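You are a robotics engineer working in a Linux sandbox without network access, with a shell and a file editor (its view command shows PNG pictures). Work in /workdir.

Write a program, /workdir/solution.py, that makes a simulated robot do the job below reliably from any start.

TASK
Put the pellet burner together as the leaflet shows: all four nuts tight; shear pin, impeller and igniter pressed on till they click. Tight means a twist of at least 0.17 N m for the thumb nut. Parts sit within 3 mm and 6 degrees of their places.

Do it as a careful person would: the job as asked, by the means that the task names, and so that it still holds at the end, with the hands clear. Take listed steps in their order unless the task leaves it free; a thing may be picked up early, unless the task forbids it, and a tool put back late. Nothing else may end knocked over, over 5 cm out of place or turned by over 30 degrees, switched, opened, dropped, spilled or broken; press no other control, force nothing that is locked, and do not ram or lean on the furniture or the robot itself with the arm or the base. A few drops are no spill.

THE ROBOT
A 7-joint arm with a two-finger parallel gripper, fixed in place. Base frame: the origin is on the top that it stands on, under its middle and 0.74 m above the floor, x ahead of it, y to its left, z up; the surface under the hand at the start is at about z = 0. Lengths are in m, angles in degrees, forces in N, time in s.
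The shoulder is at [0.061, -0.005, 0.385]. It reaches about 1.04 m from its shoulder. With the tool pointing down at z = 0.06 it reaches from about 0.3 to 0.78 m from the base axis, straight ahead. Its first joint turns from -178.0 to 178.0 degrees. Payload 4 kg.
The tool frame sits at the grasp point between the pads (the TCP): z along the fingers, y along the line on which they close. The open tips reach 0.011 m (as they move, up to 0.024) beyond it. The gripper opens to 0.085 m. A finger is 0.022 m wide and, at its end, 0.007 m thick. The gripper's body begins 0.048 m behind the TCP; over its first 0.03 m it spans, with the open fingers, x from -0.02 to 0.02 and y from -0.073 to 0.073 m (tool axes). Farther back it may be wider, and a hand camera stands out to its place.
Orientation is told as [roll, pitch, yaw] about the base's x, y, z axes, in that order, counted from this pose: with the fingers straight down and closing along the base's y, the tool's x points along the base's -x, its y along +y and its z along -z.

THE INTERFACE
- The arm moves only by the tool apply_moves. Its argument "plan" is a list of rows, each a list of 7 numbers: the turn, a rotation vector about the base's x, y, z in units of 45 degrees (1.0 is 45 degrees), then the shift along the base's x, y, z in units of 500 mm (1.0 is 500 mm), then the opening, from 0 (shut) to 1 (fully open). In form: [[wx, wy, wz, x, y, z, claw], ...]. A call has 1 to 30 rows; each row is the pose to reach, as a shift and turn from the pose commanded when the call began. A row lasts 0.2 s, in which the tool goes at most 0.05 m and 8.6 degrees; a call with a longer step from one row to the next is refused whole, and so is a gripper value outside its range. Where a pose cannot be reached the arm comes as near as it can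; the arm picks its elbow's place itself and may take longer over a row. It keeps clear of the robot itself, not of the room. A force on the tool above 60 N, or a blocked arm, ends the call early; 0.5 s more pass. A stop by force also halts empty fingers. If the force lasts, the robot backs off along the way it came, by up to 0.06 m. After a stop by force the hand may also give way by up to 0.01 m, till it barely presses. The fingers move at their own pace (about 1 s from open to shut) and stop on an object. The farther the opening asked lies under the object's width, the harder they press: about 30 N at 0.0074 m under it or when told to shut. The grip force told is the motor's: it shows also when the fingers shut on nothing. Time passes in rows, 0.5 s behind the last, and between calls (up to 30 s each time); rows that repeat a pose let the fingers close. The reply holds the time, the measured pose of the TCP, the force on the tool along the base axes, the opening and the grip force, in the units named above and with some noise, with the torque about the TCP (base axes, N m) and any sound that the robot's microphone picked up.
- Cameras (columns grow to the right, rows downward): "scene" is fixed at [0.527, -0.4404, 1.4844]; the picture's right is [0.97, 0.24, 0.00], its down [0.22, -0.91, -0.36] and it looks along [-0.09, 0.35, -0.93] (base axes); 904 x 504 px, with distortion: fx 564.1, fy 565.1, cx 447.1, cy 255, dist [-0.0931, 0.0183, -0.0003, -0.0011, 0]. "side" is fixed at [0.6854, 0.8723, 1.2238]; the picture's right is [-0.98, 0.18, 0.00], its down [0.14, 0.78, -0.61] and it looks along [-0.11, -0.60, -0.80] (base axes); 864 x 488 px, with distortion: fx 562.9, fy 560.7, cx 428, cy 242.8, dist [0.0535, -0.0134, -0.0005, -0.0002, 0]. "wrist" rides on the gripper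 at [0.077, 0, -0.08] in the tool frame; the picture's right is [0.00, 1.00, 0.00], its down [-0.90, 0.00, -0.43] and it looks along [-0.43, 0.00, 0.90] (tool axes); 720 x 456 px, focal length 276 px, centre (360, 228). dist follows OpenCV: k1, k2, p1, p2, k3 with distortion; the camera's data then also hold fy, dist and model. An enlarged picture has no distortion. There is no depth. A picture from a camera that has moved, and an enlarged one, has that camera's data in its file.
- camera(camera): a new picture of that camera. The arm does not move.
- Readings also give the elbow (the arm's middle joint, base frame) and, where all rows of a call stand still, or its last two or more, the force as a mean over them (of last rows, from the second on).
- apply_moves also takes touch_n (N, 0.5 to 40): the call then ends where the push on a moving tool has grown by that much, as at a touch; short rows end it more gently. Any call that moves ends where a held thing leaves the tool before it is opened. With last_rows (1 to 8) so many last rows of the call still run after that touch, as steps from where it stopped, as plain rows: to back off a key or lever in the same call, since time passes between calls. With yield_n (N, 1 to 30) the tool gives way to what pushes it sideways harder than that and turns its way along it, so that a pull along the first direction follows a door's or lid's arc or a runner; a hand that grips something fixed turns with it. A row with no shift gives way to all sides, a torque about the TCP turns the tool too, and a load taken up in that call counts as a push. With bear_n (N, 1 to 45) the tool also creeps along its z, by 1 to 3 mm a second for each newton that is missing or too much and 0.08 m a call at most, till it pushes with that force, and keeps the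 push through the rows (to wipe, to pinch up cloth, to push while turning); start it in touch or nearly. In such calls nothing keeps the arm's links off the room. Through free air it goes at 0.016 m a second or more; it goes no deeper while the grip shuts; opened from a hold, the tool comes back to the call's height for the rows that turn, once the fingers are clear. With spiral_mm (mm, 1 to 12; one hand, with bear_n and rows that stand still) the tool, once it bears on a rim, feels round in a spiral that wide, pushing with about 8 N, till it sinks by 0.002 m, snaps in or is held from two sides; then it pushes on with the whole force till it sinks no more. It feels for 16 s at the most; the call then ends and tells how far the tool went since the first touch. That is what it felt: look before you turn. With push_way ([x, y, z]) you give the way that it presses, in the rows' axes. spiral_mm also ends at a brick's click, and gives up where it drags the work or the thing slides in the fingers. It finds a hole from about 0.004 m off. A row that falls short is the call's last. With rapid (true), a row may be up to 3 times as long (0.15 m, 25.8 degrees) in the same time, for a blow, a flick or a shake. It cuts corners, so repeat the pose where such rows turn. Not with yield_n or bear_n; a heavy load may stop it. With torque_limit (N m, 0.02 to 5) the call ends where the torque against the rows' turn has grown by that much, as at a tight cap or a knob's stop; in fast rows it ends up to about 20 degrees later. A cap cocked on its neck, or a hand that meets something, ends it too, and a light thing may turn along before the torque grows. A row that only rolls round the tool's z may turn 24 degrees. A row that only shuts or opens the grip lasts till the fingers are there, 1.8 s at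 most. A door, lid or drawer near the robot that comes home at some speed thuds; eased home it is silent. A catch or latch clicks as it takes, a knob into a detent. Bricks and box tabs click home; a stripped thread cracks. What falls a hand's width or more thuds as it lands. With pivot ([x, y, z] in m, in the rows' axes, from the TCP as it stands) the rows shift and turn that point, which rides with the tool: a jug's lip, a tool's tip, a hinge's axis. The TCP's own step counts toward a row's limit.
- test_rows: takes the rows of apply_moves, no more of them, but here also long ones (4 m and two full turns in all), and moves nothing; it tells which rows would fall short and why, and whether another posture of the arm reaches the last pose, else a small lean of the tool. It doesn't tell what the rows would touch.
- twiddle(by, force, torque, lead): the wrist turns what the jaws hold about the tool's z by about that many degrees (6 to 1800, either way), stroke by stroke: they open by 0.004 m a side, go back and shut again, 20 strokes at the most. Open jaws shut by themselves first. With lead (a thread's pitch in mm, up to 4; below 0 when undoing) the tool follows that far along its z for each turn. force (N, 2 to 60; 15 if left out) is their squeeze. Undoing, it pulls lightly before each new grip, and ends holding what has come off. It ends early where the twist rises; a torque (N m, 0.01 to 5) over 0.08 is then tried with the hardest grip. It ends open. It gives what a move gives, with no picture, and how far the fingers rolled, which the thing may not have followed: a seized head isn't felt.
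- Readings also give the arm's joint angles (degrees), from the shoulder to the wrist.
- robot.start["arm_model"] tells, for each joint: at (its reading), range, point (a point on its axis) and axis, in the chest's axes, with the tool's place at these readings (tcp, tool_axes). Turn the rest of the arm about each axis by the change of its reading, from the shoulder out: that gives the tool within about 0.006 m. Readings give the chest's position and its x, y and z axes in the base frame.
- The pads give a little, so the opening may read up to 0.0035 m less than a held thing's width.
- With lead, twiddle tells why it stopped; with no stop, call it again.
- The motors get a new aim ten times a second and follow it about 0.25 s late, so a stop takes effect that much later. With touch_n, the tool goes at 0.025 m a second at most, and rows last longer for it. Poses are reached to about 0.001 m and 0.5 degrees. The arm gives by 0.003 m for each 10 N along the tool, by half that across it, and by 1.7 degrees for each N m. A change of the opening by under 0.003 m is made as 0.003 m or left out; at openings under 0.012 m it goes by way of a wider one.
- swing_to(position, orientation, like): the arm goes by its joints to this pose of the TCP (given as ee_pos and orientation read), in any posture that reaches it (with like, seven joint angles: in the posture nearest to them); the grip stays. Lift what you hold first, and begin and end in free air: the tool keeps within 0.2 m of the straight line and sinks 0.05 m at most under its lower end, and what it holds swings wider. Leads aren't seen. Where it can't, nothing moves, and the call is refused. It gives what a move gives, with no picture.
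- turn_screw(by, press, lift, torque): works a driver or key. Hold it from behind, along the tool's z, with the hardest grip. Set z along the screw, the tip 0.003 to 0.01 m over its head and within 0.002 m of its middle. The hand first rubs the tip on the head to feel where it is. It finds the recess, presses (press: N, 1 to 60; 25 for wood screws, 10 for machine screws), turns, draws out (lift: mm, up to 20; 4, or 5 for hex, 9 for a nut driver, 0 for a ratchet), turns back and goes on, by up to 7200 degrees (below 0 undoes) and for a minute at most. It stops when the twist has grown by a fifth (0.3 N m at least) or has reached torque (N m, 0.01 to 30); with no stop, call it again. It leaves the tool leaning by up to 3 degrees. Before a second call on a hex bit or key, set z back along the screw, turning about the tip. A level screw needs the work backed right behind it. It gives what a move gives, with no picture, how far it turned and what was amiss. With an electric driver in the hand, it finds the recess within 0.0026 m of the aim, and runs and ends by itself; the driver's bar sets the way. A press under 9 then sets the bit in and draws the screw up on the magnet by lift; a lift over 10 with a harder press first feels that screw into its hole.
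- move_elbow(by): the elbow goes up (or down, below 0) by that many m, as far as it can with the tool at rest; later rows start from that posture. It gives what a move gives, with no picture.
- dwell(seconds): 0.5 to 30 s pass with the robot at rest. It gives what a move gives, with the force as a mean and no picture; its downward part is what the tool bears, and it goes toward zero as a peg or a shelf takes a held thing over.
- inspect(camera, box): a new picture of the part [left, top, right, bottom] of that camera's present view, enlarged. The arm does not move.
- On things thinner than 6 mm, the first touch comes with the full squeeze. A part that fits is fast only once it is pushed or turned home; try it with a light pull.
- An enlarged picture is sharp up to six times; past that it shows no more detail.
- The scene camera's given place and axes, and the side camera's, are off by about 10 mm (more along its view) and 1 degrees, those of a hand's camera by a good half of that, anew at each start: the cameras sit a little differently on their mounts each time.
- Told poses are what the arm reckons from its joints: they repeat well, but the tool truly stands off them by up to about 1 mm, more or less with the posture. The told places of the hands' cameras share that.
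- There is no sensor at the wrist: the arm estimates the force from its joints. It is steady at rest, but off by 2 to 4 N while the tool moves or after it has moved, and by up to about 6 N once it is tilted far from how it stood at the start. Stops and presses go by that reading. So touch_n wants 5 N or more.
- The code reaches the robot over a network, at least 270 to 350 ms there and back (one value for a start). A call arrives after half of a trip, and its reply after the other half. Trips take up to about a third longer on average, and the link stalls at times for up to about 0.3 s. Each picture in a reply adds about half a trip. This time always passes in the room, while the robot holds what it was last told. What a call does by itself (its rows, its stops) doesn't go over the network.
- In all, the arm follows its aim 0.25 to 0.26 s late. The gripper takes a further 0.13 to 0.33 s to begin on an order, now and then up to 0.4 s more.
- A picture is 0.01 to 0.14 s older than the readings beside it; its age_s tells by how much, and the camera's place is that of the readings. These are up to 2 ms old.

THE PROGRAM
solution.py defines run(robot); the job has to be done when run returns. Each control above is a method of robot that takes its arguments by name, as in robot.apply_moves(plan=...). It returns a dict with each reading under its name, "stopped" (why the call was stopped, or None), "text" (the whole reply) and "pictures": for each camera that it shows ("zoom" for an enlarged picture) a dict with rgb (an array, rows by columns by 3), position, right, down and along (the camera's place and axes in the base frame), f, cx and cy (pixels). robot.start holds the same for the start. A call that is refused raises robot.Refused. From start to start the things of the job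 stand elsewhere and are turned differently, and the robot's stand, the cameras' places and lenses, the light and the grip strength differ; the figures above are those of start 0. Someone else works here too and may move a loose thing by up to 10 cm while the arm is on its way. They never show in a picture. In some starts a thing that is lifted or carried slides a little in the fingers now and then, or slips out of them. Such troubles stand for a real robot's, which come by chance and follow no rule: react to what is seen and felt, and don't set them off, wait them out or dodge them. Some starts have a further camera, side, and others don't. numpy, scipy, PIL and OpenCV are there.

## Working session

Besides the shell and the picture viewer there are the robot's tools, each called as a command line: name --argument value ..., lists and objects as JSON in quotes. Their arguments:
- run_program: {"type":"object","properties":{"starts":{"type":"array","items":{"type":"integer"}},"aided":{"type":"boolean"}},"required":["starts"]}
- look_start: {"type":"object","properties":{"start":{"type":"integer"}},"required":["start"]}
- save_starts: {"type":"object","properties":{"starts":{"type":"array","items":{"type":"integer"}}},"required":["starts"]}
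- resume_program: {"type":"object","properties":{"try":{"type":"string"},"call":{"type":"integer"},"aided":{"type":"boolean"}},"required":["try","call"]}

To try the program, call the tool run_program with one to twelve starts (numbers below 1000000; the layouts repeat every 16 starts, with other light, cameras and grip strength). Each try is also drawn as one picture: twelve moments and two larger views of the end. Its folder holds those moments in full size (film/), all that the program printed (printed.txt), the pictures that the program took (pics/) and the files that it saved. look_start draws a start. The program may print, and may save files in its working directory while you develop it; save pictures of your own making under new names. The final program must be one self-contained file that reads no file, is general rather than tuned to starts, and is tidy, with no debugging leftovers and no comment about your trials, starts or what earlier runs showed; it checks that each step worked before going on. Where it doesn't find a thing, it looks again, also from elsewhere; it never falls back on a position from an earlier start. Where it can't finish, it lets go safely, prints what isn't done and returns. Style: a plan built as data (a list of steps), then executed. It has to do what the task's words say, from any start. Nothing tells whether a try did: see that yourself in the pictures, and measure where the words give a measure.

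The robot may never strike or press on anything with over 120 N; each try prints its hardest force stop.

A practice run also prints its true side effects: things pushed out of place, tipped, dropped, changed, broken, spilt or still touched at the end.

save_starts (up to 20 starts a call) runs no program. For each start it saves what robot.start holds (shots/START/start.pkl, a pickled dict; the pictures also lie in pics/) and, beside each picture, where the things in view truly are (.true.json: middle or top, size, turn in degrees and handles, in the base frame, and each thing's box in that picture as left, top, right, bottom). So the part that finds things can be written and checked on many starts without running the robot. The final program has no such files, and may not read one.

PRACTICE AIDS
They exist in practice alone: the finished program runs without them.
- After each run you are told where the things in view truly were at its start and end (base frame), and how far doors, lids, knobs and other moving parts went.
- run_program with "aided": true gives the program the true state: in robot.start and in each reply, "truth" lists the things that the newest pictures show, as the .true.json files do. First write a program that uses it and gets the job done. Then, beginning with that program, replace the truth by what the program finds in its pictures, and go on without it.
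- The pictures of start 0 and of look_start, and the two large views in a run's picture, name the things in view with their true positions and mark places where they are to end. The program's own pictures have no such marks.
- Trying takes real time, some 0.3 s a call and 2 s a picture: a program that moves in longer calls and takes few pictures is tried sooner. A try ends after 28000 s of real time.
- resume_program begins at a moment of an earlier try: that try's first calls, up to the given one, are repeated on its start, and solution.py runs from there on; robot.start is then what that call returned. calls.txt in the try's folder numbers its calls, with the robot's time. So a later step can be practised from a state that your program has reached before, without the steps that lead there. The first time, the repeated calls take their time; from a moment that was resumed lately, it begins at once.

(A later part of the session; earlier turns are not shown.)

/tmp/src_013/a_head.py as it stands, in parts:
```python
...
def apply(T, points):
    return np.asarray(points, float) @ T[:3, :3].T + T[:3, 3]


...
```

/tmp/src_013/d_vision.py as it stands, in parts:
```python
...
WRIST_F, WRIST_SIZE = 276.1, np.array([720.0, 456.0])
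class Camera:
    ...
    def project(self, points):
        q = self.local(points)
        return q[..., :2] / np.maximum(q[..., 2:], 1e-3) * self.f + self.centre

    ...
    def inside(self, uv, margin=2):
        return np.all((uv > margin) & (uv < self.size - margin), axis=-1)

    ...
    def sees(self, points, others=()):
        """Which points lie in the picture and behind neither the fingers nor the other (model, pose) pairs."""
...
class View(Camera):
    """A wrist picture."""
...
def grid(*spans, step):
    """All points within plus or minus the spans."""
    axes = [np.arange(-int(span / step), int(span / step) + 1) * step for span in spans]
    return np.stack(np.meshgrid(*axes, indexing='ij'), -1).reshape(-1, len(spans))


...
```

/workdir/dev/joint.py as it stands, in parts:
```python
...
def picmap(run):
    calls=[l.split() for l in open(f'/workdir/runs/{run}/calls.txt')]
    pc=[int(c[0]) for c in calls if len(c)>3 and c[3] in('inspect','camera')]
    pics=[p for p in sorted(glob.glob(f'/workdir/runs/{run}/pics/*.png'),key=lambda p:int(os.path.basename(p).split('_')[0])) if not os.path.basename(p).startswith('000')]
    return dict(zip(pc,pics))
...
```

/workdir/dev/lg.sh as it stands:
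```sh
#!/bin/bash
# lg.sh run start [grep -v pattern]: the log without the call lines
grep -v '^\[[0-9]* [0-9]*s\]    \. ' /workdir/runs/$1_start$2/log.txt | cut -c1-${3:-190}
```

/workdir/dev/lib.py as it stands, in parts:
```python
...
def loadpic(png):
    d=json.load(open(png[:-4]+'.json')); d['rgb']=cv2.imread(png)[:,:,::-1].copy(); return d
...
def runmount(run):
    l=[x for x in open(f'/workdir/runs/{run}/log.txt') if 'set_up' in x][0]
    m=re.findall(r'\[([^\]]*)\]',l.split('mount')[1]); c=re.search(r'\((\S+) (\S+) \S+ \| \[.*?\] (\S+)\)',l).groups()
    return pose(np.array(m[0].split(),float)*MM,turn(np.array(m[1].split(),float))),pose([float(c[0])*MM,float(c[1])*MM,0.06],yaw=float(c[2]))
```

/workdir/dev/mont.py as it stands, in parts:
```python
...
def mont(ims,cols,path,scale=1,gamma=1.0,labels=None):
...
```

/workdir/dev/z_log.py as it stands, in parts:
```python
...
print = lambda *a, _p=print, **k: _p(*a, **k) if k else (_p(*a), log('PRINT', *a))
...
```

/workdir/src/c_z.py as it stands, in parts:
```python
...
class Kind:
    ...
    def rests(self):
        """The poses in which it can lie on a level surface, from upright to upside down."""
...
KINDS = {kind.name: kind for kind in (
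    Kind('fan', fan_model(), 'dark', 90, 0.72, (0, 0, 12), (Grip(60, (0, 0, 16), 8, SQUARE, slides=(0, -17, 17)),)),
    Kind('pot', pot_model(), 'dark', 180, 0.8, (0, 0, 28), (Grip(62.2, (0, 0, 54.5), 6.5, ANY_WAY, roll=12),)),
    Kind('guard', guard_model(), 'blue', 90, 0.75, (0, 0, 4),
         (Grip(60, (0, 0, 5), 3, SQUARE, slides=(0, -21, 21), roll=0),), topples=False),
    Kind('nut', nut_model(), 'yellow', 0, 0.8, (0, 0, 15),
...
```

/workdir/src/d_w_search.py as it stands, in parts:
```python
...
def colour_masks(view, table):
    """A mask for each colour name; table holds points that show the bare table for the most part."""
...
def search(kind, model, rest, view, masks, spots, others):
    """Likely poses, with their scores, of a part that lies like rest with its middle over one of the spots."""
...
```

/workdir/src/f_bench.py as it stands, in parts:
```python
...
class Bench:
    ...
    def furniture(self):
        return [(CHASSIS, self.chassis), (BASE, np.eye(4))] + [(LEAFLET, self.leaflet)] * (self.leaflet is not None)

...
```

```bash
cd /workdir; cat /tmp/fallen.txt | cut -c1-120; dev/lg.sh 019 17 220
```

```text
nut       rest 1  65 k  7 seed 511 free 20  52s t70>PARK65>t55s150l0
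nut       rest 1  65 k 12 seed 950 free 20   9s t55s150l0
nut       rest 1  65 k  0 seed 144 free 20   9s t55s150l0
nut       rest 1  65 k 13 seed 948 free  5  12s t55s150l0
nut       rest 1  65 k  3 seed 311 free 20  11s t20s150l0
nut       rest 1  65 k 13 seed 423 free  4  95s PUSH>t45r12s150l0
nut       rest 2  90 k  4 seed 827 free 20   8s t55r18s150l0
nut       rest 2  90 k  4 seed 409 free 20  87s t70>PARK65>t55s150l0
nut       rest 2  90 k 10 seed 549 free 20  17s t55s150l0c2
nut       rest 2  90 k  1 seed 27 free 20  18s t55s150l0
nut       rest 2  90 k 13 seed 753 free  4  50s t55s150l0c2
nut       rest 2  90 k 13 seed 538 free 16  44s t100r12>PARK65>t55s150l0
nut       rest 3 180 k 13 seed 329 free  7   9s t170>PARK120>t55s150l0
nut       rest 3 180 k  7 seed 788 free 20  29s t140>PARK90>t100>PARK65>t55s150l0
nut       rest 3 180 k  1 seed 303 free 20  33s t170>PARK120>t100>PARK65>t55s150l0
nut       rest 3 180 k  1 seed 453 free 20  33s t170>PARK120>t100>PARK65>t55s150l0
nut       rest 3 180 k 15 seed 134 free 20   8s t130>PARK90>t50s150l0
nut       rest 3 180 k  6 seed 403 free 20  32s t170>PARK120>t110>PARK65>t55s150l0
pin       rest 0  90 k 14 seed 203 free  9  36s t90>PARK90>t90>PARK90>t90>PARK90>t90>PARK90>t90>PARK90>LOOP
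pin 8 missing
pin       rest 0  90 k  0 seed 750 free  9  40s t90>PARK90>t90>PARK90>t90>PARK90>t90>PARK90>t90>PARK90>LOOP
pin       rest 0  90 k  0 seed 280 free 20  36s t70>PARK90>t90>PARK90>t90>PARK90>t90>PARK90>t90>PARK90>LOOP
pin       rest 0  90 k  7 seed 485 free  7  32s t90>PARK90>t90>PARK90>t90>PARK90>t90>PARK90>t90>PARK90>LOOP
pin       rest 0  90 k  1 seed 980 free 17  32s t70>PARK90>t80>PARK90>t80>PARK90>t80>PARK90>t80>PARK90>LOOP
pin       rest 1 180 k 11 seed 961 free  3   7s NONE
pin       rest 1 180 k  1 seed 724 free  5  31s t160>PARK110>t100>PARK90>t100>PARK90>t100>PARK90>t100>PARK90>LOOP
pin       rest 1 180 k  4 seed 541 free 20  30s t160>PARK110>t90>PARK90>t90>PARK90>t90>PARK90>t90>PARK90>LOOP
pin       rest 1 180 k 14 seed 276 free  4  35s t160>PARK110>t90>PARK90>t90>PARK90>t90>PARK90>t90>PARK90>LOOP
pin       rest 1 180 k 11 seed 160 free 12   7s NONE
pin       rest 1 180 k  5 seed 969 free  7  34s t160>PARK110>t100>PARK90>t100>PARK90>t90>PARK90>t90>PARK90>LOOP
igniter   rest 0  85 k  6 seed 516 free  8   8s NONE
igniter   rest 0  85 k  4 seed 115 free 14   9s t80>PARK85>t45
igniter   rest 0  85 k  6 seed 623 free  2   8s t80>PARK85>t45
igniter   rest 0  85 k  7 seed 776 free  4   8s t90>PARK85>t45
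igniter   rest 0  85 k  5 seed 613 free 15   7s t80>PARK85>t45
igniter   rest 0  85 k 12 seed 917 free  4   6s t100>PARK85>t45
igniter   rest 1 180 k  6 seed 39 free 14  11s NONE
igniter   rest 1 180 k 11 seed 528 free 11   6s t150r6>PARK100>t45
igniter   rest 1 180 k 13 seed 459 free 20   7s t140>PARK90>t45
igniter   rest 1 180 k  5 seed 62 free 16  10s t150r6>PARK100>t55r6c12
igniter   rest 1 180 k  7 seed 641 free 17  36s t160r6>PARK110>t80>PARK85>t80>PARK85>t80>PARK85>t80>PARK85>LOOP
igniter   rest 1 180 k 12 seed 852 free 20   8s t160r6>PARK110>t45
funnel    rest 1  64 k  3 seed 592 free 20   2s t50
funnel    rest 1  64 k 12 seed 260 free 20   3s t20c2
funnel    rest 1  64 k  5 seed 839 free 20   1s t55
funnel    rest 1  64 k  9 seed 509 free 20   1s t50
funnel    rest 1  64 k 10 seed 510 free  8   2s t45
funnel    rest 1  64 k 15 seed 753 free 20   1s t50
funnel    rest 2 180 k  0 seed 147 free 20   2s t140>PARK90>t50
funnel 8 missing
funnel    rest 2 180 k  1 seed 683 free 20   2s t140>PARK90>t50
funnel    rest 2 180 k 12 seed 787 free 20   2s t140>PARK90>t50
funnel    rest 2 180 k 13 seed 191 free 11   2s t150o5>PARK100>t50
funnel 8 missing
bearing   rest 1  90 k  5 seed 191 free 20   2s t50>PARK0>t16
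bearing   rest 1  90 k  7 seed 81 free 20   2s t35>PARK0>t25c2
bearing   rest 1  90 k  3 seed 855 free 20   4s t90>PARK90>t90>PARK90>t50r18>PARK0>t8
bearing   rest 1  90 k 10 seed 861 free 17   3s t90>PARK90>t90>PARK90>t90>PARK90>t90>PARK90>t90>PARK90>LOOP
bearing   rest 1  90 k 13 seed 876 free 20   3s t90>PARK90>t50r18>PARK0>t5
bearing   rest 1  90 k  4 seed 471 free 20   3s t90>PARK90>t50>PARK0>t12
bearing   rest 2  90 k  9 seed 274 free 20   2s t50>PARK0>t8
bearing   rest 2  90 k 14 seed 7 free 20   4s t110>PARK90>t50r12>PARK0>t5
bearing   rest 2  90 k 13 seed 645 free 20   5s t90>PARK90>t90>PARK90>t90>PARK90>t90>PARK90>t90>PARK90>LOOP
bearing   rest 2  90 k  4 seed 719 free  4   5s PUSH>PUSH>t100r6>PARK90>t100>PARK90>t100>PARK90>LOOP
bearing   rest 2  90 k  6 seed 835 free 17   4s t80>PARK90>t50>PARK0>t0
bearing   rest 2  90 k 15 seed 281 free 20   3s t50r12>PARK0>t5
bearing   rest 3 180 k  7 seed 215 free 20   3s t140>PARK90>t110>PARK90>t110>PARK90>t110>PARK90>t110>PARK90>LOOP
bearing   rest 3 180 k 11 seed 639 free 20   4s t150>PARK100>t45>PARK0>t0
bearing   rest 3 180 k 13 seed 805 free 20   4s t150>PARK100>t50>PARK0>t5
bearing   rest 3 180 k 15 seed 963 free 20   3s t160>PARK110>t45o5>PARK0>t5
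bearing   rest 3 180 k 14 seed 150 free 20   4s t140>PARK90>t50r6o5>PARK0>t5
bearing   rest 3 180 k  0 seed 482 free 20   2s t150r6>PARK100>t40c2
impeller  rest 1 142 k  5 seed 894 free 20   6s t140>PARK142>t140>PARK142>t140>PARK142>t140>PARK142>t140>PARK142>LOOP
impeller  rest 1 142 k 12 seed 422 free 20   7s t130>PARK142>t140>PARK142>t140>PARK142>t140>PARK142>t140>PARK142>LOOP
impeller  rest 1 142 k  9 seed 589 free 16   6s t140>PARK142>t140>PARK142>t140>PARK142>t140>PARK142>t140>PARK142>LOOP
impeller  rest 1 142 k 14 seed 24 free 20   7s t150>PARK142>t140>PARK142>t140>PARK142>t140>PARK142>t140>PARK142>LOOP
impeller  rest 1 142 k  7 seed 673 free 20   6s t140>PARK142>t140>PARK142>t140>PARK142>t140>PARK142>t140>PARK142>LOOP
impeller  rest 1 142 k  7 seed 919 free 20   6s t140>PARK142>t140>PARK142>t140>PARK142>t140>PARK142>t140>PARK142>LOOP
impeller  rest 2 147 k 15 seed 826 free 20   6s t120>PARK142>t140>PARK142>t140>PARK142>t140>PARK142>t140>PARK142>LOOP
impeller  rest 2 147 k  7 seed 885 free 20   6s t140>PARK142>t140>PARK142>t140>PARK142>t140>PARK142>t140>PARK142>LOOP
impeller  rest 2 147 k  1 seed 660 free 20   6s t140>PARK142>t140>PARK142>t140>PARK142>t140>PARK142>t140>PARK142>LOOP
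impeller  rest 2 147 k  4 seed 245 free 20   6s t140>PARK142>t140>PARK142>t140>PARK142>t140>PARK142>t140>PARK142>LOOP
impeller  rest 2 147 k 10 seed 768 free 20   6s NONE
impeller  rest 2 147 k 14 seed 211 free 20   6s t130>PARK142>t140>PARK142>t140>PARK142>t140>PARK142>t140>PARK142>LOOP
impeller  rest 3 147 k 13 seed 831 free  7   6s t140>PARK142>t140>PARK142>t140>PARK142>t140>PARK142>t140>PARK142>LOOP
impeller  rest 3 147 k  5 seed 62 free 20   7s t150>PARK142>t140>PARK142>t140>PARK142>t140>PARK142>t140>PARK142>LOOP
impeller  rest 3 147 k 12 seed 825 free 20   6s t140>PARK142>t140>PARK142>t140>PARK142>t140>PARK142>t140>PARK142>LOOP
impeller  rest 3 147 k  7 seed 164 free 20   6s t140>PARK142>t140>PARK142>t140>PARK142>t140>PARK142>t140>PARK142>LOOP
impeller  rest 3 147 k  2 seed 375 free 20   6s t150>PARK142>t140>PARK142>t140>PARK142>t140>PARK142>t140>PARK142>LOOP
impeller  rest 3 147 k 12 seed 316 free 20   6s t140>PARK142>t140>PARK142>t140>PARK142>t140>PARK142>t140>PARK142>LOOP
impeller  rest 4 180 k  0 seed 691 free 20   8s t180>PARK142>t140>PARK142>t140>PARK142>t140>PARK142>t140>PARK142>LOOP
impeller  rest 4 180 k 11 seed 178 free 20   8s t160>PARK142>t140>PARK142>t140>PARK142>t140>PARK142>t140>PARK142>LOOP
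impeller 8 missing
impeller 8 missing
impeller  rest 4 180 k 10 seed 262 free 20   7s NONE
impeller 8 missing
spreader  rest 1  60 k  9 seed 105 free 10   7s t8
spreader  rest 1  60 k  5 seed 633 free 20   7s t55
spreader  rest 1  60 k 12 seed 380 free 20   5s t45
spreader  rest 1  60 k  0 seed 725 free 20   7s t55
spreader 8 missing
spreader  rest 1  60 k  2 seed 431 free 20   7s t55
spreader  rest 2  97 k 14 seed 867 free 20   3s t55
spreader  rest 2  97 k  5 seed 632 free 20  29s t70>PARK60>t40
spreader  rest 2  97 k  1 seed 810 free 20   3s t50
spreader  rest 2  97 k  4 seed 341 free 20   3s t55
spreader  rest 2  97 k 15 seed 543 free 20   4s t50
spreader  rest 2  97 k 13 seed 196 free 20   4s t55
spreader  rest 3 180 k 12 seed 996 free 20   9s t130>PARK80>t55
spreader  rest 3 180 k  1 seed 243 free 13  14s t130>PARK80>t45
spreader  rest 3 180 k  2 seed 256 free 20  10s t130>PARK80>t50
spreader  rest 3 180 k  4 seed 73 free 20  23s t130>PARK80>t55c12
spreader  rest 3 180 k 14 seed 257 free 20  17s t130>PARK80>t55r6o6
spreader  rest 3 180 k 14 seed 763 free 20  18s t130>PARK80>t55r6o6
cover     rest 1  90 k  2 seed 697 free 20   3s t35r6c9
cover     rest 1  90 k 12 seed 128 free 20   1s t50r18
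cover     rest 1  90 k  2 seed 376 free 20   2s t45r6
cover     rest 1  90 k  1 seed 420 free 20   5s t90>PARK90>t45
cover     rest 1  90 k  7 seed 664 free 20   1s t40
cover     rest 1  90 k  9 seed 455 free 20   3s t50r18
cover     rest 2  90 k  3 seed 586 free 20   4s PUSH>PUSH>PUSH>PUSH>PUSH>LOOP
cover     rest 2  90 k  7 seed 839 free 20   1s t60r6o3>PARK90>t40
cover     rest 2  90 k 11 seed 726 free 20   1s t60o2>PARK90>t45c2
cover     rest 2  90 k  9 seed 365 free 20   4s PUSH>PUSH>PUSH>PUSH>PUSH>LOOP
cover     rest 2  90 k  4 seed 448 free 20   0s t40
cover     rest 2  90 k  9 seed 367 free 20   3s PUSH>t60o2>PARK90>t40
cover     rest 3  90 k  2 seed 109 free 20  10s t90>PARK90>t90>PARK90>t90>PARK90>t90>PARK90>t90>PARK90>LOOP
cover     rest 3  90 k  0 seed 203 free 20   6s t110>PARK90>t35
cover     rest 3  90 k  6 seed 283 free 20   1s t35r18c3
cover     rest 3  90 k  2 seed 314 free 20  10s t90>PARK90>t90>PARK90>t90>PARK90>t90>PARK90>t90>PARK90>LOOP
cover     rest 3  90 k 11 seed 313 free 20   5s t35>PARK0>t0
cover     rest 3  90 k 14 seed 576 free 20   3s t50r18>PARK0>t0
cover     rest 4  90 k  2 seed 971 free 20   3s PUSH>PUSH>PUSH>PUSH>PUSH>LOOP
cover     rest 4  90 k 14 seed 774 free 20   3s t50o2>PARK0>t0
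cover     rest 4  90 k  2 seed 791 free 20   3s t55r6o2>PARK90>t50o2>PARK0>t5
cover     rest 4  90 k 11 seed 759 free 20   4s PUSH>PUSH>PUSH>PUSH>PUSH>LOOP
cover     rest 4  90 k 11 seed 596 free 20   3s t60r6o3>PARK90>t45
cover     rest 4  90 k  5 seed 917 free 20   3s t45>PARK0>t5
cover     rest 5 175 k 15 seed 689 free 20  11s t140>PARK90>t50>PARK0>t0
cover     rest 5 175 k  5 seed 500 free 20  12s t140>PARK90>t50>PARK0>t12
cover 8 missing
cover     rest 5 175 k  1 seed 488 free 20   5s t150>PARK100>t45
cover 8 missing
cover     rest 5 175 k  4 seed 132 free 20   4s t150>PARK100>t40
motor     rest 1  91 k 14 seed 506 free 20   1s t80>PARK91>t40
motor     rest 1  91 k  4 seed 785 free 16   0s t40
motor     rest 1  91 k 15 seed 295 free 20   1s t50>PARK0>t8
motor     rest 1  91 k 14 seed 768 free  2   2s t90r6>PARK91>t40
motor     rest 1  91 k 12 seed 525 free 20   2s t90>PARK91>t50r18>PARK0>t0
motor     rest 1  91 k 14 seed 149 free 20   2s t90>PARK91>t40
motor     rest 2  90 k  1 seed 964 free  9   0s t45
motor     rest 2  90 k  7 seed 401 free 20   1s t45>PARK0>t16
motor     rest 2  90 k 11 seed 295 free 20   3s t35r12>PARK0>t2
motor     rest 2  90 k 10 seed 846 free  5   1s t50r6>PARK0>t0
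motor     rest 2  90 k 12 seed 124 free 20   1s t100>PARK90>t45
motor     rest 2  90 k 15 seed 733 free 20   1s t110>PARK90>t45
motor     rest 3 114 k 11 seed 187 free 20   6s PUSH>PUSH>PUSH>PUSH>PUSH>LOOP
motor     rest 3 114 k 14 seed 392 free 20   4s PUSH>PUSH>PUSH>PUSH>PUSH>LOOP
motor     rest 3 114 k 15 seed 231 free 20   4s PUSH>PUSH>PUSH>PUSH>PUSH>LOOP
motor     rest 3 114 k  1 seed 841 free 20   5s PUSH>PUSH>PUSH>PUSH>PUSH>LOOP
motor     rest 3 114 k  9 seed 390 free 20   3s PUSH>PUSH>PUSH>PUSH>PUSH>LOOP
motor     rest 3 114 k 15 seed 974 free  7   4s PUSH>PUSH>PUSH>PUSH>PUSH>LOOP
motor     rest 4 111 k  0 seed 625 free 20   1s t90>PARK90>t40
motor     rest 4 111 k 12 seed 693 free 20   2s PUSH>PUSH>PUSH>PUSH>PUSH>LOOP
motor     rest 4 111 k  9 seed 521 free 16   6s PUSH>PUSH>PUSH>NONE
motor 8 missing
motor     rest 4 111 k  2 seed 395 free 20  12s PUSH>PUSH>PUSH>PUSH>NONE
motor     rest 4 111 k 11 seed 940 free  9   3s t110>PARK90>t90>PARK90>t90>PARK90>t90>PARK90>t90>PARK90>LOOP
motor     rest 5 114 k 15 seed 201 free 20   1s t100>PARK90>t45
motor     rest 5 114 k  0 seed 988 free  7   1s t100r6o6>PARK90>t40c3
motor     rest 5 114 k 10 seed 758 free 20   3s PUSH>PUSH>PUSH>PUSH>PUSH>LOOP
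motor     rest 5 114 k 13 seed 359 free  3   5s PUSH>PUSH>NONE
motor     rest 5 114 k 13 seed 641 free  9   6s PUSH>PUSH>PUSH>PUSH>PUSH>LOOP
motor     rest 5 114 k 10 seed 380 free 20   3s PUSH>PUSH>PUSH>PUSH>PUSH>LOOP
motor     rest 6 114 k  5 seed 381 free 20  14s PUSH>PUSH>PUSH>PUSH>PUSH>LOOP
motor     rest 6 114 k 11 seed 503 free 20   3s PUSH>PUSH>PUSH>PUSH>PUSH>LOOP
motor     rest 6 114 k  0 seed 16 free 20   4s PUSH>PUSH>PUSH>PUSH>PUSH>LOOP
motor     rest 6 114 k  3 seed 493 free 20   4s PUSH>PUSH>PUSH>PUSH>PUSH>LOOP
motor     rest 6 114 k  9 seed 971 free 17   4s PUSH>PUSH>PUSH>PUSH>PUSH>LOOP
motor     rest 6 114 k 12 seed 285 free 20   3s PUSH>PUSH>PUSH>PUSH>PUSH>LOOP
motor 8 missing
motor     rest 7 134 k 14 seed 442 free 13   7s PUSH>PUSH>PUSH>PUSH>PUSH>LOOP
motor     rest 7 134 k 11 seed 209 free 17   4s PUSH>PUSH>PUSH>PUSH>PUSH>LOOP
motor     rest 7 134 k  7 seed 905 free 20   2s t110r6o4>PARK90>t45
motor     rest 7 134 k  6 seed 16 free 20   2s t110>PARK90>t35
motor     rest 7 134 k 12 seed 303 free 19   1s t110>PARK90>t45
motor     rest 8 137 k  7 seed 999 free  2   8s PUSH>PUSH>PUSH>PUSH>NONE
motor     rest 8 137 k  6 seed 262 free 20   1s t90>PARK90>t35
motor     rest 8 137 k  3 seed 849 free 20   1s t90>PARK90>t45
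motor     rest 8 137 k  3 seed 605 free  6   5s PUSH>PUSH>PUSH>PUSH>PUSH>LOOP
motor     rest 8 137 k  3 seed 806 free 20   5s PUSH>PUSH>PUSH>PUSH>PUSH>LOOP
motor     rest 8 137 k 11 seed 630 free 14   2s t110>PARK90>t55c13
motor     rest 9 144 k  6 seed 362 free 20   4s PUSH>PUSH>PUSH>PUSH>PUSH>LOOP
motor     rest 9 144 k 15 seed 760 free  9   7s PUSH>PUSH>PUSH>NONE
motor     rest 9 144 k  6 seed 26 free 20   5s PUSH>PUSH>PUSH>PUSH>PUSH>LOOP
motor     rest 9 144 k  2 seed 446 free 20  16s PUSH>PUSH>PUSH>PUSH>PUSH>LOOP
motor     rest 9 144 k  7 seed 371 free 12   5s NONE
motor     rest 9 144 k 15 seed 477 free 20   8s PUSH>PUSH>PUSH>NONE
motor     rest 10 146 k 12 seed 127 free 20   2s PUSH>PUSH>PUSH>PUSH>PUSH>LOOP
motor     rest 10 146 k  5 seed 222 free 20   5s PUSH>PUSH>PUSH>PUSH>PUSH>LOOP
motor     rest 10 146 k  2 seed 562 free  6   7s PUSH>NONE
motor     rest 10 146 k  2 seed 387 free 19   6s PUSH>PUSH>PUSH>PUSH>PUSH>LOOP
motor     rest 10 146 k 10 seed 791 free 20   4s PUSH>PUSH>PUSH>PUSH>PUSH>LOOP
motor 8 missing
motor     rest 11 145 k  4 seed 861 free 20   8s PUSH>PUSH>PUSH>PUSH>PUSH>LOOP
motor     rest 11 145 k  2 seed 732 free  5   7s PUSH>NONE
motor     rest 11 145 k  1 seed 601 free  7   7s PUSH>PUSH>PUSH>PUSH>PUSH>LOOP
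motor     rest 11 145 k  4 seed 287 free 20   7s PUSH>PUSH>PUSH>PUSH>PUSH>LOOP
motor     rest 11 145 k  5 seed 782 free 12   5s PUSH>PUSH>PUSH>PUSH>PUSH>LOOP
motor     rest 11 145 k 12 seed 251 free 20   4s PUSH>PUSH>PUSH>PUSH>PUSH>LOOP
pot       rest 1  44 k  8 seed 75 free 20   4s t20
pot       rest 1  44 k 14 seed 962 free 20   5s t25
pot       rest 1  44 k  5 seed 540 free 20   5s t30r6
pot       rest 1  44 k  8 seed 773 free 20   3s t12
pot       rest 1  44 k  1 seed 529 free  9   4s t8
pot       rest 1  44 k 13 seed 611 free 20   4s t0
pot       rest 2  44 k  8 seed 33 free 20   4s t40
pot       rest 2  44 k 14 seed 186 free 10   5s t45
pot       rest 2  44 k  5 seed 674 free 17   3s t5
pot       rest 2  44 k  7 seed 570 free 20   3s t30
pot       rest 2  44 k  9 seed 158 free 20   3s t30
pot       rest 2  44 k  0 seed 952 free  6   4s t12
pot       rest 3  50 k 12 seed 154 free 16   2s t25
pot       rest 3  50 k 10 seed 510 free 20   4s t0
pot       rest 3  50 k 11 seed 144 free 20   4s t12
pot       rest 3  50 k 11 seed 717 free 20  11s t40>PARK0>t0
pot       rest 3  50 k 15 seed 276 free 20   4s t40
pot       rest 3  50 k  6 seed 134 free 20   5s t30r12
pot       rest 4  50 k  0 seed 45 free 20   3s t8
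pot       rest 4  50 k  7 seed 174 free 20   3s t8
pot       rest 4  50 k 11 seed 191 free 20   6s t45r12
pot       rest 4  50 k 10 seed 536 free  7   3s t2
pot       rest 4  50 k  5 seed 451 free 20   4s t45r12
pot       rest 4  50 k 15 seed 957 free  5   4s t40
pot       rest 5  44 k  4 seed 954 free 20   3s t8
pot       rest 5  44 k  3 seed 796 free  2   4s t8
pot       rest 5  44 k  5 seed 671 free 20   5s t45r12
pot       rest 5  44 k 10 seed 845 free 20   3s t0
pot       rest 5  44 k  6 seed 938 free 20   4s t20
pot       rest 5  44 k 14 seed 22 free 20   2s t0
pot       rest 6  56 k  1 seed 118 free 20  10s t50>PARK0>t5
pot       rest 6  56 k 10 seed 360 free 20   4s t16
pot       rest 6  56 k  2 seed 93 free 20   6s t45r12
pot       rest 6  56 k 14 seed 599 free 20   4s t35c2
pot       rest 6  56 k  0 seed 260 free  5   2s t12
pot       rest 6  56 k 10 seed 264 free 20   5s t30
pot       rest 7  56 k 12 seed 288 free  1   3s t12
pot       rest 7  56 k 10 seed 97 free 20  14s t45>PARK0>t0
pot       rest 7  56 k 12 seed 740 free  6   4s t25
pot       rest 7  56 k  8 seed 650 free 10   2s t45
pot       rest 7  56 k  1 seed 606 free  5   6s t5r6
pot       rest 7  56 k  7 seed 34 free 20   5s t45r12
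pot       rest 8  90 k  0 seed 429 free  3   1s t45r12
pot       rest 8  90 k 11 seed 685 free 11   5s t45r6>PARK0>t0
pot       rest 8  90 k  2 seed 156 free 20   5s t45r12
pot       rest 8  90 k  4 seed 385 free  2   8s t60o5>PARK50>t30
pot       rest 8  90 k  2 seed 19 free 20   1s t45o3
pot       rest 8  90 k  5 seed 81 free 20  13s PUSH>PUSH>PUSH>PUSH>PUSH>LOOP
pot       rest 9  90 k  3 seed 216 free  7   0s t45
pot       rest 9  90 k  6 seed 414 free 20  15s PUSH>PUSH>PUSH>PUSH>PUSH>LOOP
pot       rest 9  90 k  0 seed 463 free 10  21s PUSH>PUSH>PUSH>PUSH>PUSH>LOOP
pot       rest 9  90 k 14 seed 884 free 20  10s PUSH>t60>PARK50>t0
pot       rest 9  90 k  2 seed 316 free 20   0s t45
pot       rest 9  90 k 10 seed 21 free 12  16s PUSH>PUSH>PUSH>PUSH>PUSH>LOOP
pot       rest 10  90 k  9 seed 826 free 20   0s t45
pot       rest 10  90 k 12 seed 61 free  5   8s PUSH>t60>PARK50>t30
pot       rest 10  90 k  4 seed 92 free 13   7s t60>PARK50>t25
pot       rest 10  90 k  8 seed 963 free 20   9s t60>PARK50>t30
pot       rest 10  90 k 12 seed 753 free 17  12s PUSH>NONE
pot       rest 10  90 k 12 seed 337 free 13   7s t60r12>PARK50>t40
pot       rest 11 180 k 15 seed 132 free 20   2s t140>PARK90>t45
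pot       rest 11 180 k  2 seed 386 free 20   3s t140>PARK94>t45
pot       rest 11 180 k  7 seed 339 free 20  12s t140>PARK94>t140r12>PARK90>t130>PARK80>t130>PARK80>t130>PARK80>LOOP
pot       rest 11 180 k  7 seed 874 free 20  13s t140>PARK94>t140r12>PARK90>t130>PARK80>t130>PARK80>t130>PARK80>LOOP
pot       rest 11 180 k  7 seed 418 free 20  16s t140>PARK94>t140r12>PARK90>t130>PARK80>t130>PARK80>t130>PARK80>LOOP
pot       rest 11 180 k 10 seed 82 free 20   8s t140>PARK94>t50>PARK0>t0
fan       rest 1  90 k 14 seed 926 free 14   4s t90>PARK90>t45c3
fan       rest 1  90 k  0 seed 622 free 20   1s t40
fan       rest 1  90 k 15 seed 116 free 20   1s t45
fan       rest 1  90 k  2 seed 113 free 20   1s t45c6
fan       rest 1  90 k 14 seed 465 free 20   2s t50c3
fan       rest 1  90 k 15 seed 92 free 20   1s t50c3
fan       rest 2 180 k 10 seed 631 free 20   4s t140>PARK90>t50r12
fan       rest 2 180 k  8 seed 616 free 14   6s PUSH>NONE
fan       rest 2 180 k  2 seed 32 free 20   6s t140>PARK90>t100>PARK90>t45r6
fan       rest 2 180 k  9 seed 807 free 20   6s t140>PARK90>t45
fan       rest 2 180 k 14 seed 786 free 10  10s t150r6>PARK100>t90>PARK90>t50
fan       rest 2 180 k  7 seed 915 free 19   3s t140>PARK90>t50
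[12 32s] set_up (296.4 -79.5 60.0 | [0. 0.] -89.9) mount [ -2.75   1.39 -11.63] [-0.41  0.42 -0.24] 
[48 99s] refit auger 1.08 (426.1 -107.8 25.0 | [0.7 3.6] -68.4) d[ 5.6  -3.22  9.01] r[ 3.65  0.65 -1.89] vs-truth [-1.11  0.75  0.88] yaw -0 tilt 4 
[54 115s] refit nut 0.11 (695.9 513.9 0.3 | [ 0.1 -0. ] 1.1) d[0. 0. 0.] r[0. 0. 0.] vs-truth [547.91 911.89  -0.2 ] yaw 0 tilt 0 
[124 210s] refit nut 0.09 (697.5 522.9 12.2 | [ 122.6   10.3 -121.9] -43.3) d[0. 0. 0.] r[0. 0. 0.] vs-truth [539.9  927.29   0.1 ] yaw -0 tilt 0 
[127 216s] refit nut 0.19 (727.2 507.3 12.3 | [ 8.3 89.6 -8.3] -90.8) d[0. 0. 0.] r[0. 0. 0.] vs-truth [576.89 894.07   0.31] yaw 0 tilt 0 
[129 219s] refit nut 0.17 (718.5 493.4 6.1 | [ 0.1 64.7] 157.2) d[0. 0. 0.] r[0. 0. 0.] vs-truth [560.96 895.49  -0.95] yaw 0 tilt 0 
[129 219s] PRINT Stopped, as not found: nut. Not fitted: fan, pot, guard, nut, nut, nut, nut, bearing, motor, auger, pin, impeller, cover, igniter, spreader, funnel.
[130 223s] END rss 374 cpu 36
```

```bash
cd /workdir; dev/lg.sh 019 18 200 | head -75
```

```text
[12 33s] set_up (337.6 12.2 60.0 | [0. 0.] -44.9) mount [-4.35 -0.69 -3.77] [0.37 0.17 0.02] 
[46 99s] refit auger 1.22 (536.0 64.5 19.4 | [13.5 -0.6] 132.3) d[-1.78  2.11  3.18] r[-9.14  9.8   0.23] vs-truth [ 0.3  -0.33  1.26] yaw 0 tilt 15 
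[49 106s] refit bearing 1.15 (36.6 235.0 -0.1 | [-0.2 -0. ] 11.6) d[-0.09  0.19 -0.23] r[-0.03  0.17  0.75] vs-truth [-0.39  0.08 -0.25] yaw -0 tilt 0 
[49 106s] survey stations 5 nut:1.13 nut:1.11 fan:1.11 nut:1.07 stand:1.01 igniter:1.00 pin:1.00 funnel:1.01 nut:1.00 spreader:1.00 cover:0.99 motor:0.98 guard:0.97 rest:0.96 pot:0.86 impeller:0.82 au
[49 106s] FIT fan snap 49
[49 106s] choose == fan hold (2.7 -0.0 28.8 | [  0. -12.] 180.0) w 60 cost 1.0 open 74 
[53 114s] refit fan 0.05 (143.2 264.6 -0.2 | [-0.2  0.4] 37.1) d[0. 0. 0.] r[0. 0. 0.] vs-truth [33.24 75.65 -0.65] yaw -16 tilt 0 
[60 119s] refit cover 1.02 (107.2 364.6 -0.5 | [-0.2 -0.6] 56.7) d[-0.05 -0.14  0.04] r[ 0.32 -0.09 -0.01] vs-truth [-0.03 -0.55 -1.11] yaw -0 tilt 0 
[60 119s] refit guard 1.02 (-3.4 298.8 0.0 | [0.1 0.1] 54.5) d[ 0.29 -0.42  0.47] r[ 0.2  -0.7  -0.01] vs-truth [-0.44 -1.17 -0.59] yaw 0 tilt 0 
[60 119s] refit impeller 1.01 (313.2 272.2 0.1 | [-0.1  0.1] 20.8) d[ 0.04 -0.27  0.17] r[-0.18  0.3  -0.16] vs-truth [ 0.2  -0.78  0.04] yaw -0 tilt 0 
[60 119s] refit bearing 0.99 (36.4 234.5 0.0 | [-0.1 -0.3] 11.8) d[-0.2  -0.55  0.08] r[ 0.14 -0.25  0.17] vs-truth [-0.64 -0.5  -0.17] yaw -0 tilt 0 
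[63 126s] refit fan 0.46 (329.0 160.3 30.8 | [124.7  -7.2 122.8] 55.3) d[0. 0. 0.] r[0. 0. 0.] vs-truth [227.31 -19.24  17.56] yaw 2 tilt 0 
[66 132s] refit fan 0.35 (118.6 201.6 30.4 | [ 75.7 -64.7  74.7] 136.2) d[0. 0. 0.] r[0. 0. 0.] vs-truth [15.95 22.84 17.33] yaw -7 tilt 0 
[69 137s] refit fan 0.38 (302.8 220.4 30.3 | [  3.6 -89.1   3.5] 37.6) d[0. 0. 0.] r[0. 0. 0.] vs-truth [183.48  22.98  17.52] yaw -15 tilt 0 
[75 147s] refit cover 1.03 (106.8 364.1 -0.1 | [-0.   0.2] 56.7) d[-0.34 -0.46  0.38] r[-0.54  0.57  0.04] vs-truth [-0.13 -0.79 -0.73] yaw -0 tilt 0 
[75 147s] refit guard 1.09 (-3.7 298.8 -0.0 | [0.3 0.5] 54.7) d[-0.21 -0.01 -0.01] r[-0.1   0.41  0.21] vs-truth [-0.63 -1.17 -0.6 ] yaw 1 tilt 0 
[75 147s] refit bearing 1.10 (36.5 234.6 0.0 | [ 0.1 -0.3] 11.7) d[ 0.03  0.06 -0.02] r[ 0.13  0.03 -0.06] vs-truth [-0.61 -0.48 -0.19] yaw -0 tilt 0 
[78 159s] refit fan 0.33 (131.8 217.0 29.5 | [ 16.2 -87.8  15.9] 20.7) d[0. 0. 0.] r[0. 0. 0.] vs-truth [12.33 19.66 16.78] yaw -32 tilt 0 
[112 202s] survey stations 5 nut:1.13 nut:1.11 nut:1.07 stand:1.01 igniter:1.00 pin:1.00 funnel:1.01 nut:1.00 spreader:1.00 cover:1.03 motor:0.98 guard:1.09 rest:0.96 pot:0.86 impeller:1.01 auger:1.22
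[112 202s] look_round [143.24 264.65  12.35] cpu 16
[112 202s] PRINT fan: the fan was not where it had been
[112 202s] FIT fan snap 112
[112 202s] choose == fan NONE cpu 3
[116 223s] refit fan 0.83 (496.0 26.2 30.1 | [-19.8 -88.4 -19.8] 70.2) d[ 3.53 -5.64 -0.02] r[-0.78  0.49  0.02] vs-truth [ 377.06 -171.69   17.1 ] yaw 17 tilt 0 
[116 223s] choose == fan NONE cpu 3
[116 223s] PRINT fan: the fan can be neither held nor pushed
[116 223s] FIT fan snap 116
[116 223s] choose == fan NONE cpu 3
[119 243s] refit fan 0.84 (498.0 25.1 29.9 | [ 79.7 -61.9  79.6] -59.3) d[ 2.02 -1.1  -0.19] r[ 0.03  0.   -0.06] vs-truth [ 379.07 -172.78   16.91] yaw -22 tilt 0 
[119 243s] choose == fan NONE cpu 3
[119 243s] PRINT fan: the fan can be neither held nor pushed
[119 243s] FIT fan snap 119
[119 243s] choose == fan NONE cpu 3
[122 258s] refit fan 0.57 (498.0 25.1 29.9 | [ 79.7 -61.9  79.6] -59.3) d[0. 0. 0.] r[0. 0. 0.] vs-truth [ 379.07 -172.78   16.91] yaw -22 tilt 0 
[128 262s] refit nut 1.08 (573.3 -117.9 0.1 | [-0.2 -0. ] -6.4) d[ 0.27 -1.06  0.44] r[-0.28  0.18 -2.88] vs-truth [ 0.26  0.13 -0.42] yaw -0 tilt 0 
[128 262s] refit nut 1.02 (511.7 -140.2 0.1 | [-0.1  0.1] 7.6) d[ 0.26 -1.12  0.33] r[-0.3   0.12  2.59] vs-truth [-0.28 -0.17 -0.41] yaw -0 tilt 0 
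[128 262s] refit funnel 1.11 (638.5 -80.1 -0.3 | [0.2 0.1] 18.2) d[-0.02 -0.66  1.05] r[-0.09  0.85  0.35] vs-truth [-0.45 -0.18 -0.28] yaw 0 tilt 0 
[128 262s] refit rest 1.25 (447.8 142.1 -0.3 | [0.  0.4] -52.7) d[-1.16  0.64  0.07] r[0.61 0.09 0.06]  
[128 262s] refit auger 1.08 (535.8 64.7 18.9 | [15.1 -0.6] 132.3) d[-0.24  0.13 -0.47] r[-1.03  1.18 -0.  ] vs-truth [ 0.08 -0.17  0.83] yaw 0 tilt 15 
[134 272s] refit nut 0.78 (572.9 -120.3 0.0 | [-0.  -0.1] -7.1) d[-0.38 -2.42 -0.08] r[ 0.13 -0.1  -0.64] vs-truth [-0.15 -2.32 -0.5 ] yaw -0 tilt 0 
[134 272s] refit funnel 1.04 (637.1 -79.5 -0.6 | [0.3 0.5] 18.2) d[-1.34  0.66 -0.27] r[-0.    0.44 -0.04] vs-truth [-1.62  0.48 -0.56] yaw 0 tilt 0 
[134 272s] refit rest 1.23 (447.9 141.6 -0.0 | [0.  0.3] -52.8) d[ 0.12 -0.43  0.26] r[-0.08 -0.09 -0.13]  
[134 272s] refit auger 1.09 (535.6 64.0 19.3 | [12.3 -0.5] 132.1) d[-0.18 -0.66  0.38] r[ 1.79 -2.15 -0.16] vs-truth [ 0.03 -0.71  1.04] yaw 0 tilt 15 
[137 283s] refit fan 0.58 (496.8 23.5 29.7 | [ 61.  -74.2  61. ] -34.9) d[0. 0. 0.] r[0. 0. 0.] vs-truth [ 377.73 -174.25   16.71] yaw 2 tilt 0 
[170 322s] survey stations 5 nut:0.78 nut:1.02 nut:1.07 stand:1.01 igniter:1.00 pin:1.00 funnel:1.04 nut:1.00 spreader:1.00 cover:1.03 motor:0.98 guard:1.09 rest:1.23 pot:0.86 impeller:1.01 auger:1.09
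[170 322s] look_round [489.07  16.22  29.91] cpu 13
[170 322s] choose == fan NONE cpu 3
[174 341s] refit fan 0.55 (492.5 31.6 30.3 | [127.9  -0.6 126.1] -134.5) d[0. 0. 0.] r[0. 0. 0.] vs-truth [ 373.62 -166.29   17.17] yaw -8 tilt 0 
[180 346s] refit nut 1.09 (573.3 -118.2 0.1 | [-0.2 -0.1] -8.0) d[0.42 2.16 0.09] r[-0.15  0.05 -0.93] vs-truth [ 0.28 -0.13 -0.41] yaw 0 tilt 0 
[180 346s] refit nut 1.02 (511.6 -140.6 0.1 | [-0.1  0.1] 8.5) d[-0.12 -0.36  0.01] r[-0.    0.01  0.91] vs-truth [-0.4  -0.53 -0.4 ] yaw -0 tilt 0 
[180 346s] refit funnel 1.11 (638.6 -80.3 -0.3 | [ 0.1 -0.1] 18.3) d[ 1.49 -0.87  0.34] r[-0.02 -0.64  0.08] vs-truth [-0.39 -0.38 -0.22] yaw 0 tilt 0 
[180 346s] refit rest 1.22 (447.6 142.0 -0.2 | [0.  0.4] -52.7) d[-0.26  0.35 -0.21] r[0.15 0.1  0.11]  
[180 346s] refit auger 1.08 (535.7 64.4 19.2 | [13.  -0.6] 132.2) d[ 0.09  0.4  -0.07] r[-0.46  0.59  0.06] vs-truth [ 0.05 -0.36  1.05] yaw 0 tilt 15 
[183 352s] refit fan 0.50 (515.4 -24.8 30.5 | [ 81.1 -60.7  80.1] 48.7) d[0. 0. 0.] r[0. 0. 0.] vs-truth [ 416.78 -219.26   17.43] yaw -4 tilt 0 
[189 360s] refit nut 1.15 (573.3 -118.2 0.1 | [-0.1 -0. ] -7.9) d[-0.03 -0.01 -0.03] r[0.15 0.03 0.07] vs-truth [ 0.25 -0.16 -0.44] yaw 0 tilt 0 
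[189 360s] refit funnel 1.04 (638.5 -80.6 -0.2 | [0.1 0.2] 18.1) d[-0.19 -0.23  0.06] r[-0.15  0.31 -0.16] vs-truth [-0.44 -0.55 -0.16] yaw 0 tilt 0 
[189 360s] refit rest 1.22 (447.9 142.0 0.0 | [0.  0.1] -52.8) d[ 0.31 -0.03  0.26] r[-0.25 -0.18 -0.11]  
[189 360s] refit auger 1.11 (535.7 64.4 18.8 | [12.4 -0.7] 132.2) d[ 0.   -0.04 -0.41] r[ 0.52 -0.37  0.01] vs-truth [ 0.04 -0.42  0.82] yaw 0 tilt 15 
[192 371s] refit fan 0.48 (525.9 -3.2 30.0 | [-73.4 -66.3 -72.8] 140.3) d[0. 0. 0.] r[0. 0. 0.] vs-truth [ 407.   -201.11   16.99] yaw -3 tilt 0 
[195 375s] refit fan 0.44 (484.2 39.7 30.2 | [-32.4 -85.7 -32.4] 83.6) d[0. 0. 0.] r[0. 0. 0.] vs-truth [ 364.82 -157.75   17.2 ] yaw 31 tilt 0 
[198 380s] refit fan 0.47 (355.8 169.5 30.2 | [ 78.6 -62.7  78.4] -65.1) d[0. 0. 0.] r[0. 0. 0.] vs-truth [235.84 -27.15  17.23] yaw -28 tilt 0 
[232 424s] survey stations 5 nut:1.15 nut:1.02 nut:1.07 stand:1.01 igniter:1.00 pin:1.00 funnel:1.04 nut:1.00 spreader:1.00 cover:1.03 motor:0.98 guard:1.09 rest:1.22 pot:0.86 impeller:1.01 auger:1.11
[232 424s] look_round [483.62  22.71  30.17] cpu 17
[232 424s] choose == fan hold (9.0 -0.0 22.3 | [ 0. 55.] -0.0) w 60 cost 3.7 open 62 cpu 2
[237 443s] refit fan 0.33 (345.7 142.9 29.7 | [ -3.8 -89.6  -3.8] -130.2) d[0. 0. 0.] r[0. 0. 0.] vs-truth [244.65 -37.25  16.79] yaw -3 tilt 0 
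[244 451s] refit rest 1.19 (448.2 141.9 -0.5 | [ 0.2 -0.3] -52.7) d[ 0.3  -0.09 -0.53] r[-0.2  -0.43  0.15]  
[244 451s] refit impeller 0.93 (311.8 273.2 0.1 | [-0.   0.1] 20.9) d[-1.36  1.02  0.06] r[ 0.07 -0.01  0.08] vs-truth [-1.16  0.23  0.11] yaw -0 tilt 0 
[244 451s] refit auger 1.05 (535.8 64.6 19.0 | [13.3 -0.6] 132.2) d[0.17 0.21 0.25] r[-0.67  0.58  0.04] vs-truth [ 0.18 -0.23  0.91] yaw 0 tilt 15 
[250 463s] refit impeller 1.00 (312.3 272.7 0.0 | [-0.   0.1] 20.8) d[ 0.48 -0.56 -0.11] r[-0.01 -0.06 -0.1 ] vs-truth [-0.69 -0.33 -0.  ] yaw -0 tilt 0 
[250 463s] refit auger 0.94 (535.9 63.9 18.9 | [12.3 -0.7] 132.2) d[ 0.07 -0.72 -0.11] r[ 0.72 -0.68 -0.06] vs-truth [ 0.3  -0.91  0.91] yaw 0 tilt 15 
[250 463s] look_round [354.65 151.75  29.79] cpu 4
[250 463s] PRINT fan: the fan was not where it had been
[250 463s] FIT fan snap 250
[250 463s] choose == fan hold (21.8 -0.0 29.8 | [  0. -35.] 180.0) w 60 cost 3.6 open 74 
[256 481s] refit fan 0.98 (110.3 188.5 -0.0 | [-0.  0.] 53.6) d[1.33 0.25 0.75] r[-0.23 -0.3   0.04] vs-truth [ 0.26 -0.52 -0.41] yaw 1 tilt 0 
```

```bash
cd /workdir; cat > /tmp/t6.py <<'E'
import sys; sys.path.insert(0,'/workdir/dev')
from joint import *
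def panos(run,lo=0,hi=1e9):
    mount,ch=runmount(run); pm=picmap(run); out=[]; ks=sorted(pm); i=0
    while i+3<len(ks):
        if ks[i+3]==ks[i]+3 and lo<=ks[i]<=hi:
            P=[loadpic(pm[k]) for k in ks[i:i+4]]
            if all(abs(p['f']-2*WRIST_F)<2 for p in P):
                out.append((ks[i],View({**P[0],'rgb':np.vstack([np.hstack([P[0]['rgb'],P[1]['rgb']]),np.hstack([P[2]['rgb'],P[3]['rgb']])])},mount,0.085))); i+=4; continue
        i+=1
    return ch,out
if __name__=='__main__':
    ch,V=panos('019_start17'); K=KINDS['nut']; b=Bench(None,ch); ims=[]
    for c in ([0.148,-0.398],[0.212,-0.468],[0.257,-0.626],[0.345,-0.613]):
        row=[]
        for n,v in V:
            p=np.r_[c,0.012]
            if not v.sees(p[None],b.furniture())[0] or np.linalg.norm((p-v.eye)[:2])>0.55: continue
            tab=apply(b.table,grid(.6,.4,0,step=.03)); tab=tab[v.inside(v.project(tab),5)]
            masks=colour_masks(v,tab); f=search(K,K.model,K.rests[0],v,masks,p*[1,1,0]+grid(.02,.02,0,step=.004),b.furniture())
            row.append((n,round(max([s for s,T in f],default=0),2)))
        print(c,row)
    print([(n,v.eye.round(2)) for n,v in V])
    mont([cv2.resize(v.rgb,None,fx=.45,fy=.45,interpolation=cv2.INTER_AREA) for n,v in V[:6]],2,'/tmp/m.png',1,1)
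E
cp /tmp/t6.py dev/pano.py; python /tmp/t6.py
```

```text
[0.148, -0.398] [(22, 0), (67, np.float64(0.18)), (99, np.float64(0.1)), (105, np.float64(0.12))]
[0.212, -0.468] [(16, np.float64(1.05)), (22, np.float64(0.16)), (67, np.float64(0.44)), (93, np.float64(1.07)), (99, 0), (105, np.float64(0.21))]
[0.257, -0.626] [(16, np.float64(1.04)), (22, np.float64(0.9)), (61, np.float64(1.05)), (67, np.float64(0.95)), (73, np.float64(0.83)), (93, np.float64(1.07)), (99, np.float64(0.4)), (105, np.float64(0.95))]
[0.345, -0.613] [(22, np.float64(0.97)), (28, np.float64(0.94)), (67, np.float64(1.02)), (73, np.float64(0.99)), (93, np.float64(1.07)), (99, np.float64(0.96)), (105, np.float64(1.07))]
[(16, array([-0.16, -0.39,  0.6 ])), (22, array([ 0.29, -0.39,  0.6 ])), (28, array([ 0.61, -0.2 ,  0.6 ])), (35, array([0.35, 0.35, 0.6 ])), (41, array([0.14, 0.48, 0.58])), (61, array([-0.23, -0.51,  0.6 ])), (67, array([ 0.22, -0.43,  0.6 ])), (73, array([ 0.51, -0.37,  0.6 ])), (79, array([0.64, 0.21, 0.58])), (85, array([0.3 , 0.42, 0.58])), (93, array([-0.09, -0.43,  0.6 ])), (99, array([ 0.35, -0.5 ,  0.6 ])), (105, array([ 0.35, -0.35,  0.6 ])), (112, array([0.45, 0.23, 0.6 ])), (118, array([0.22, 0.45, 0.58]))]
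```

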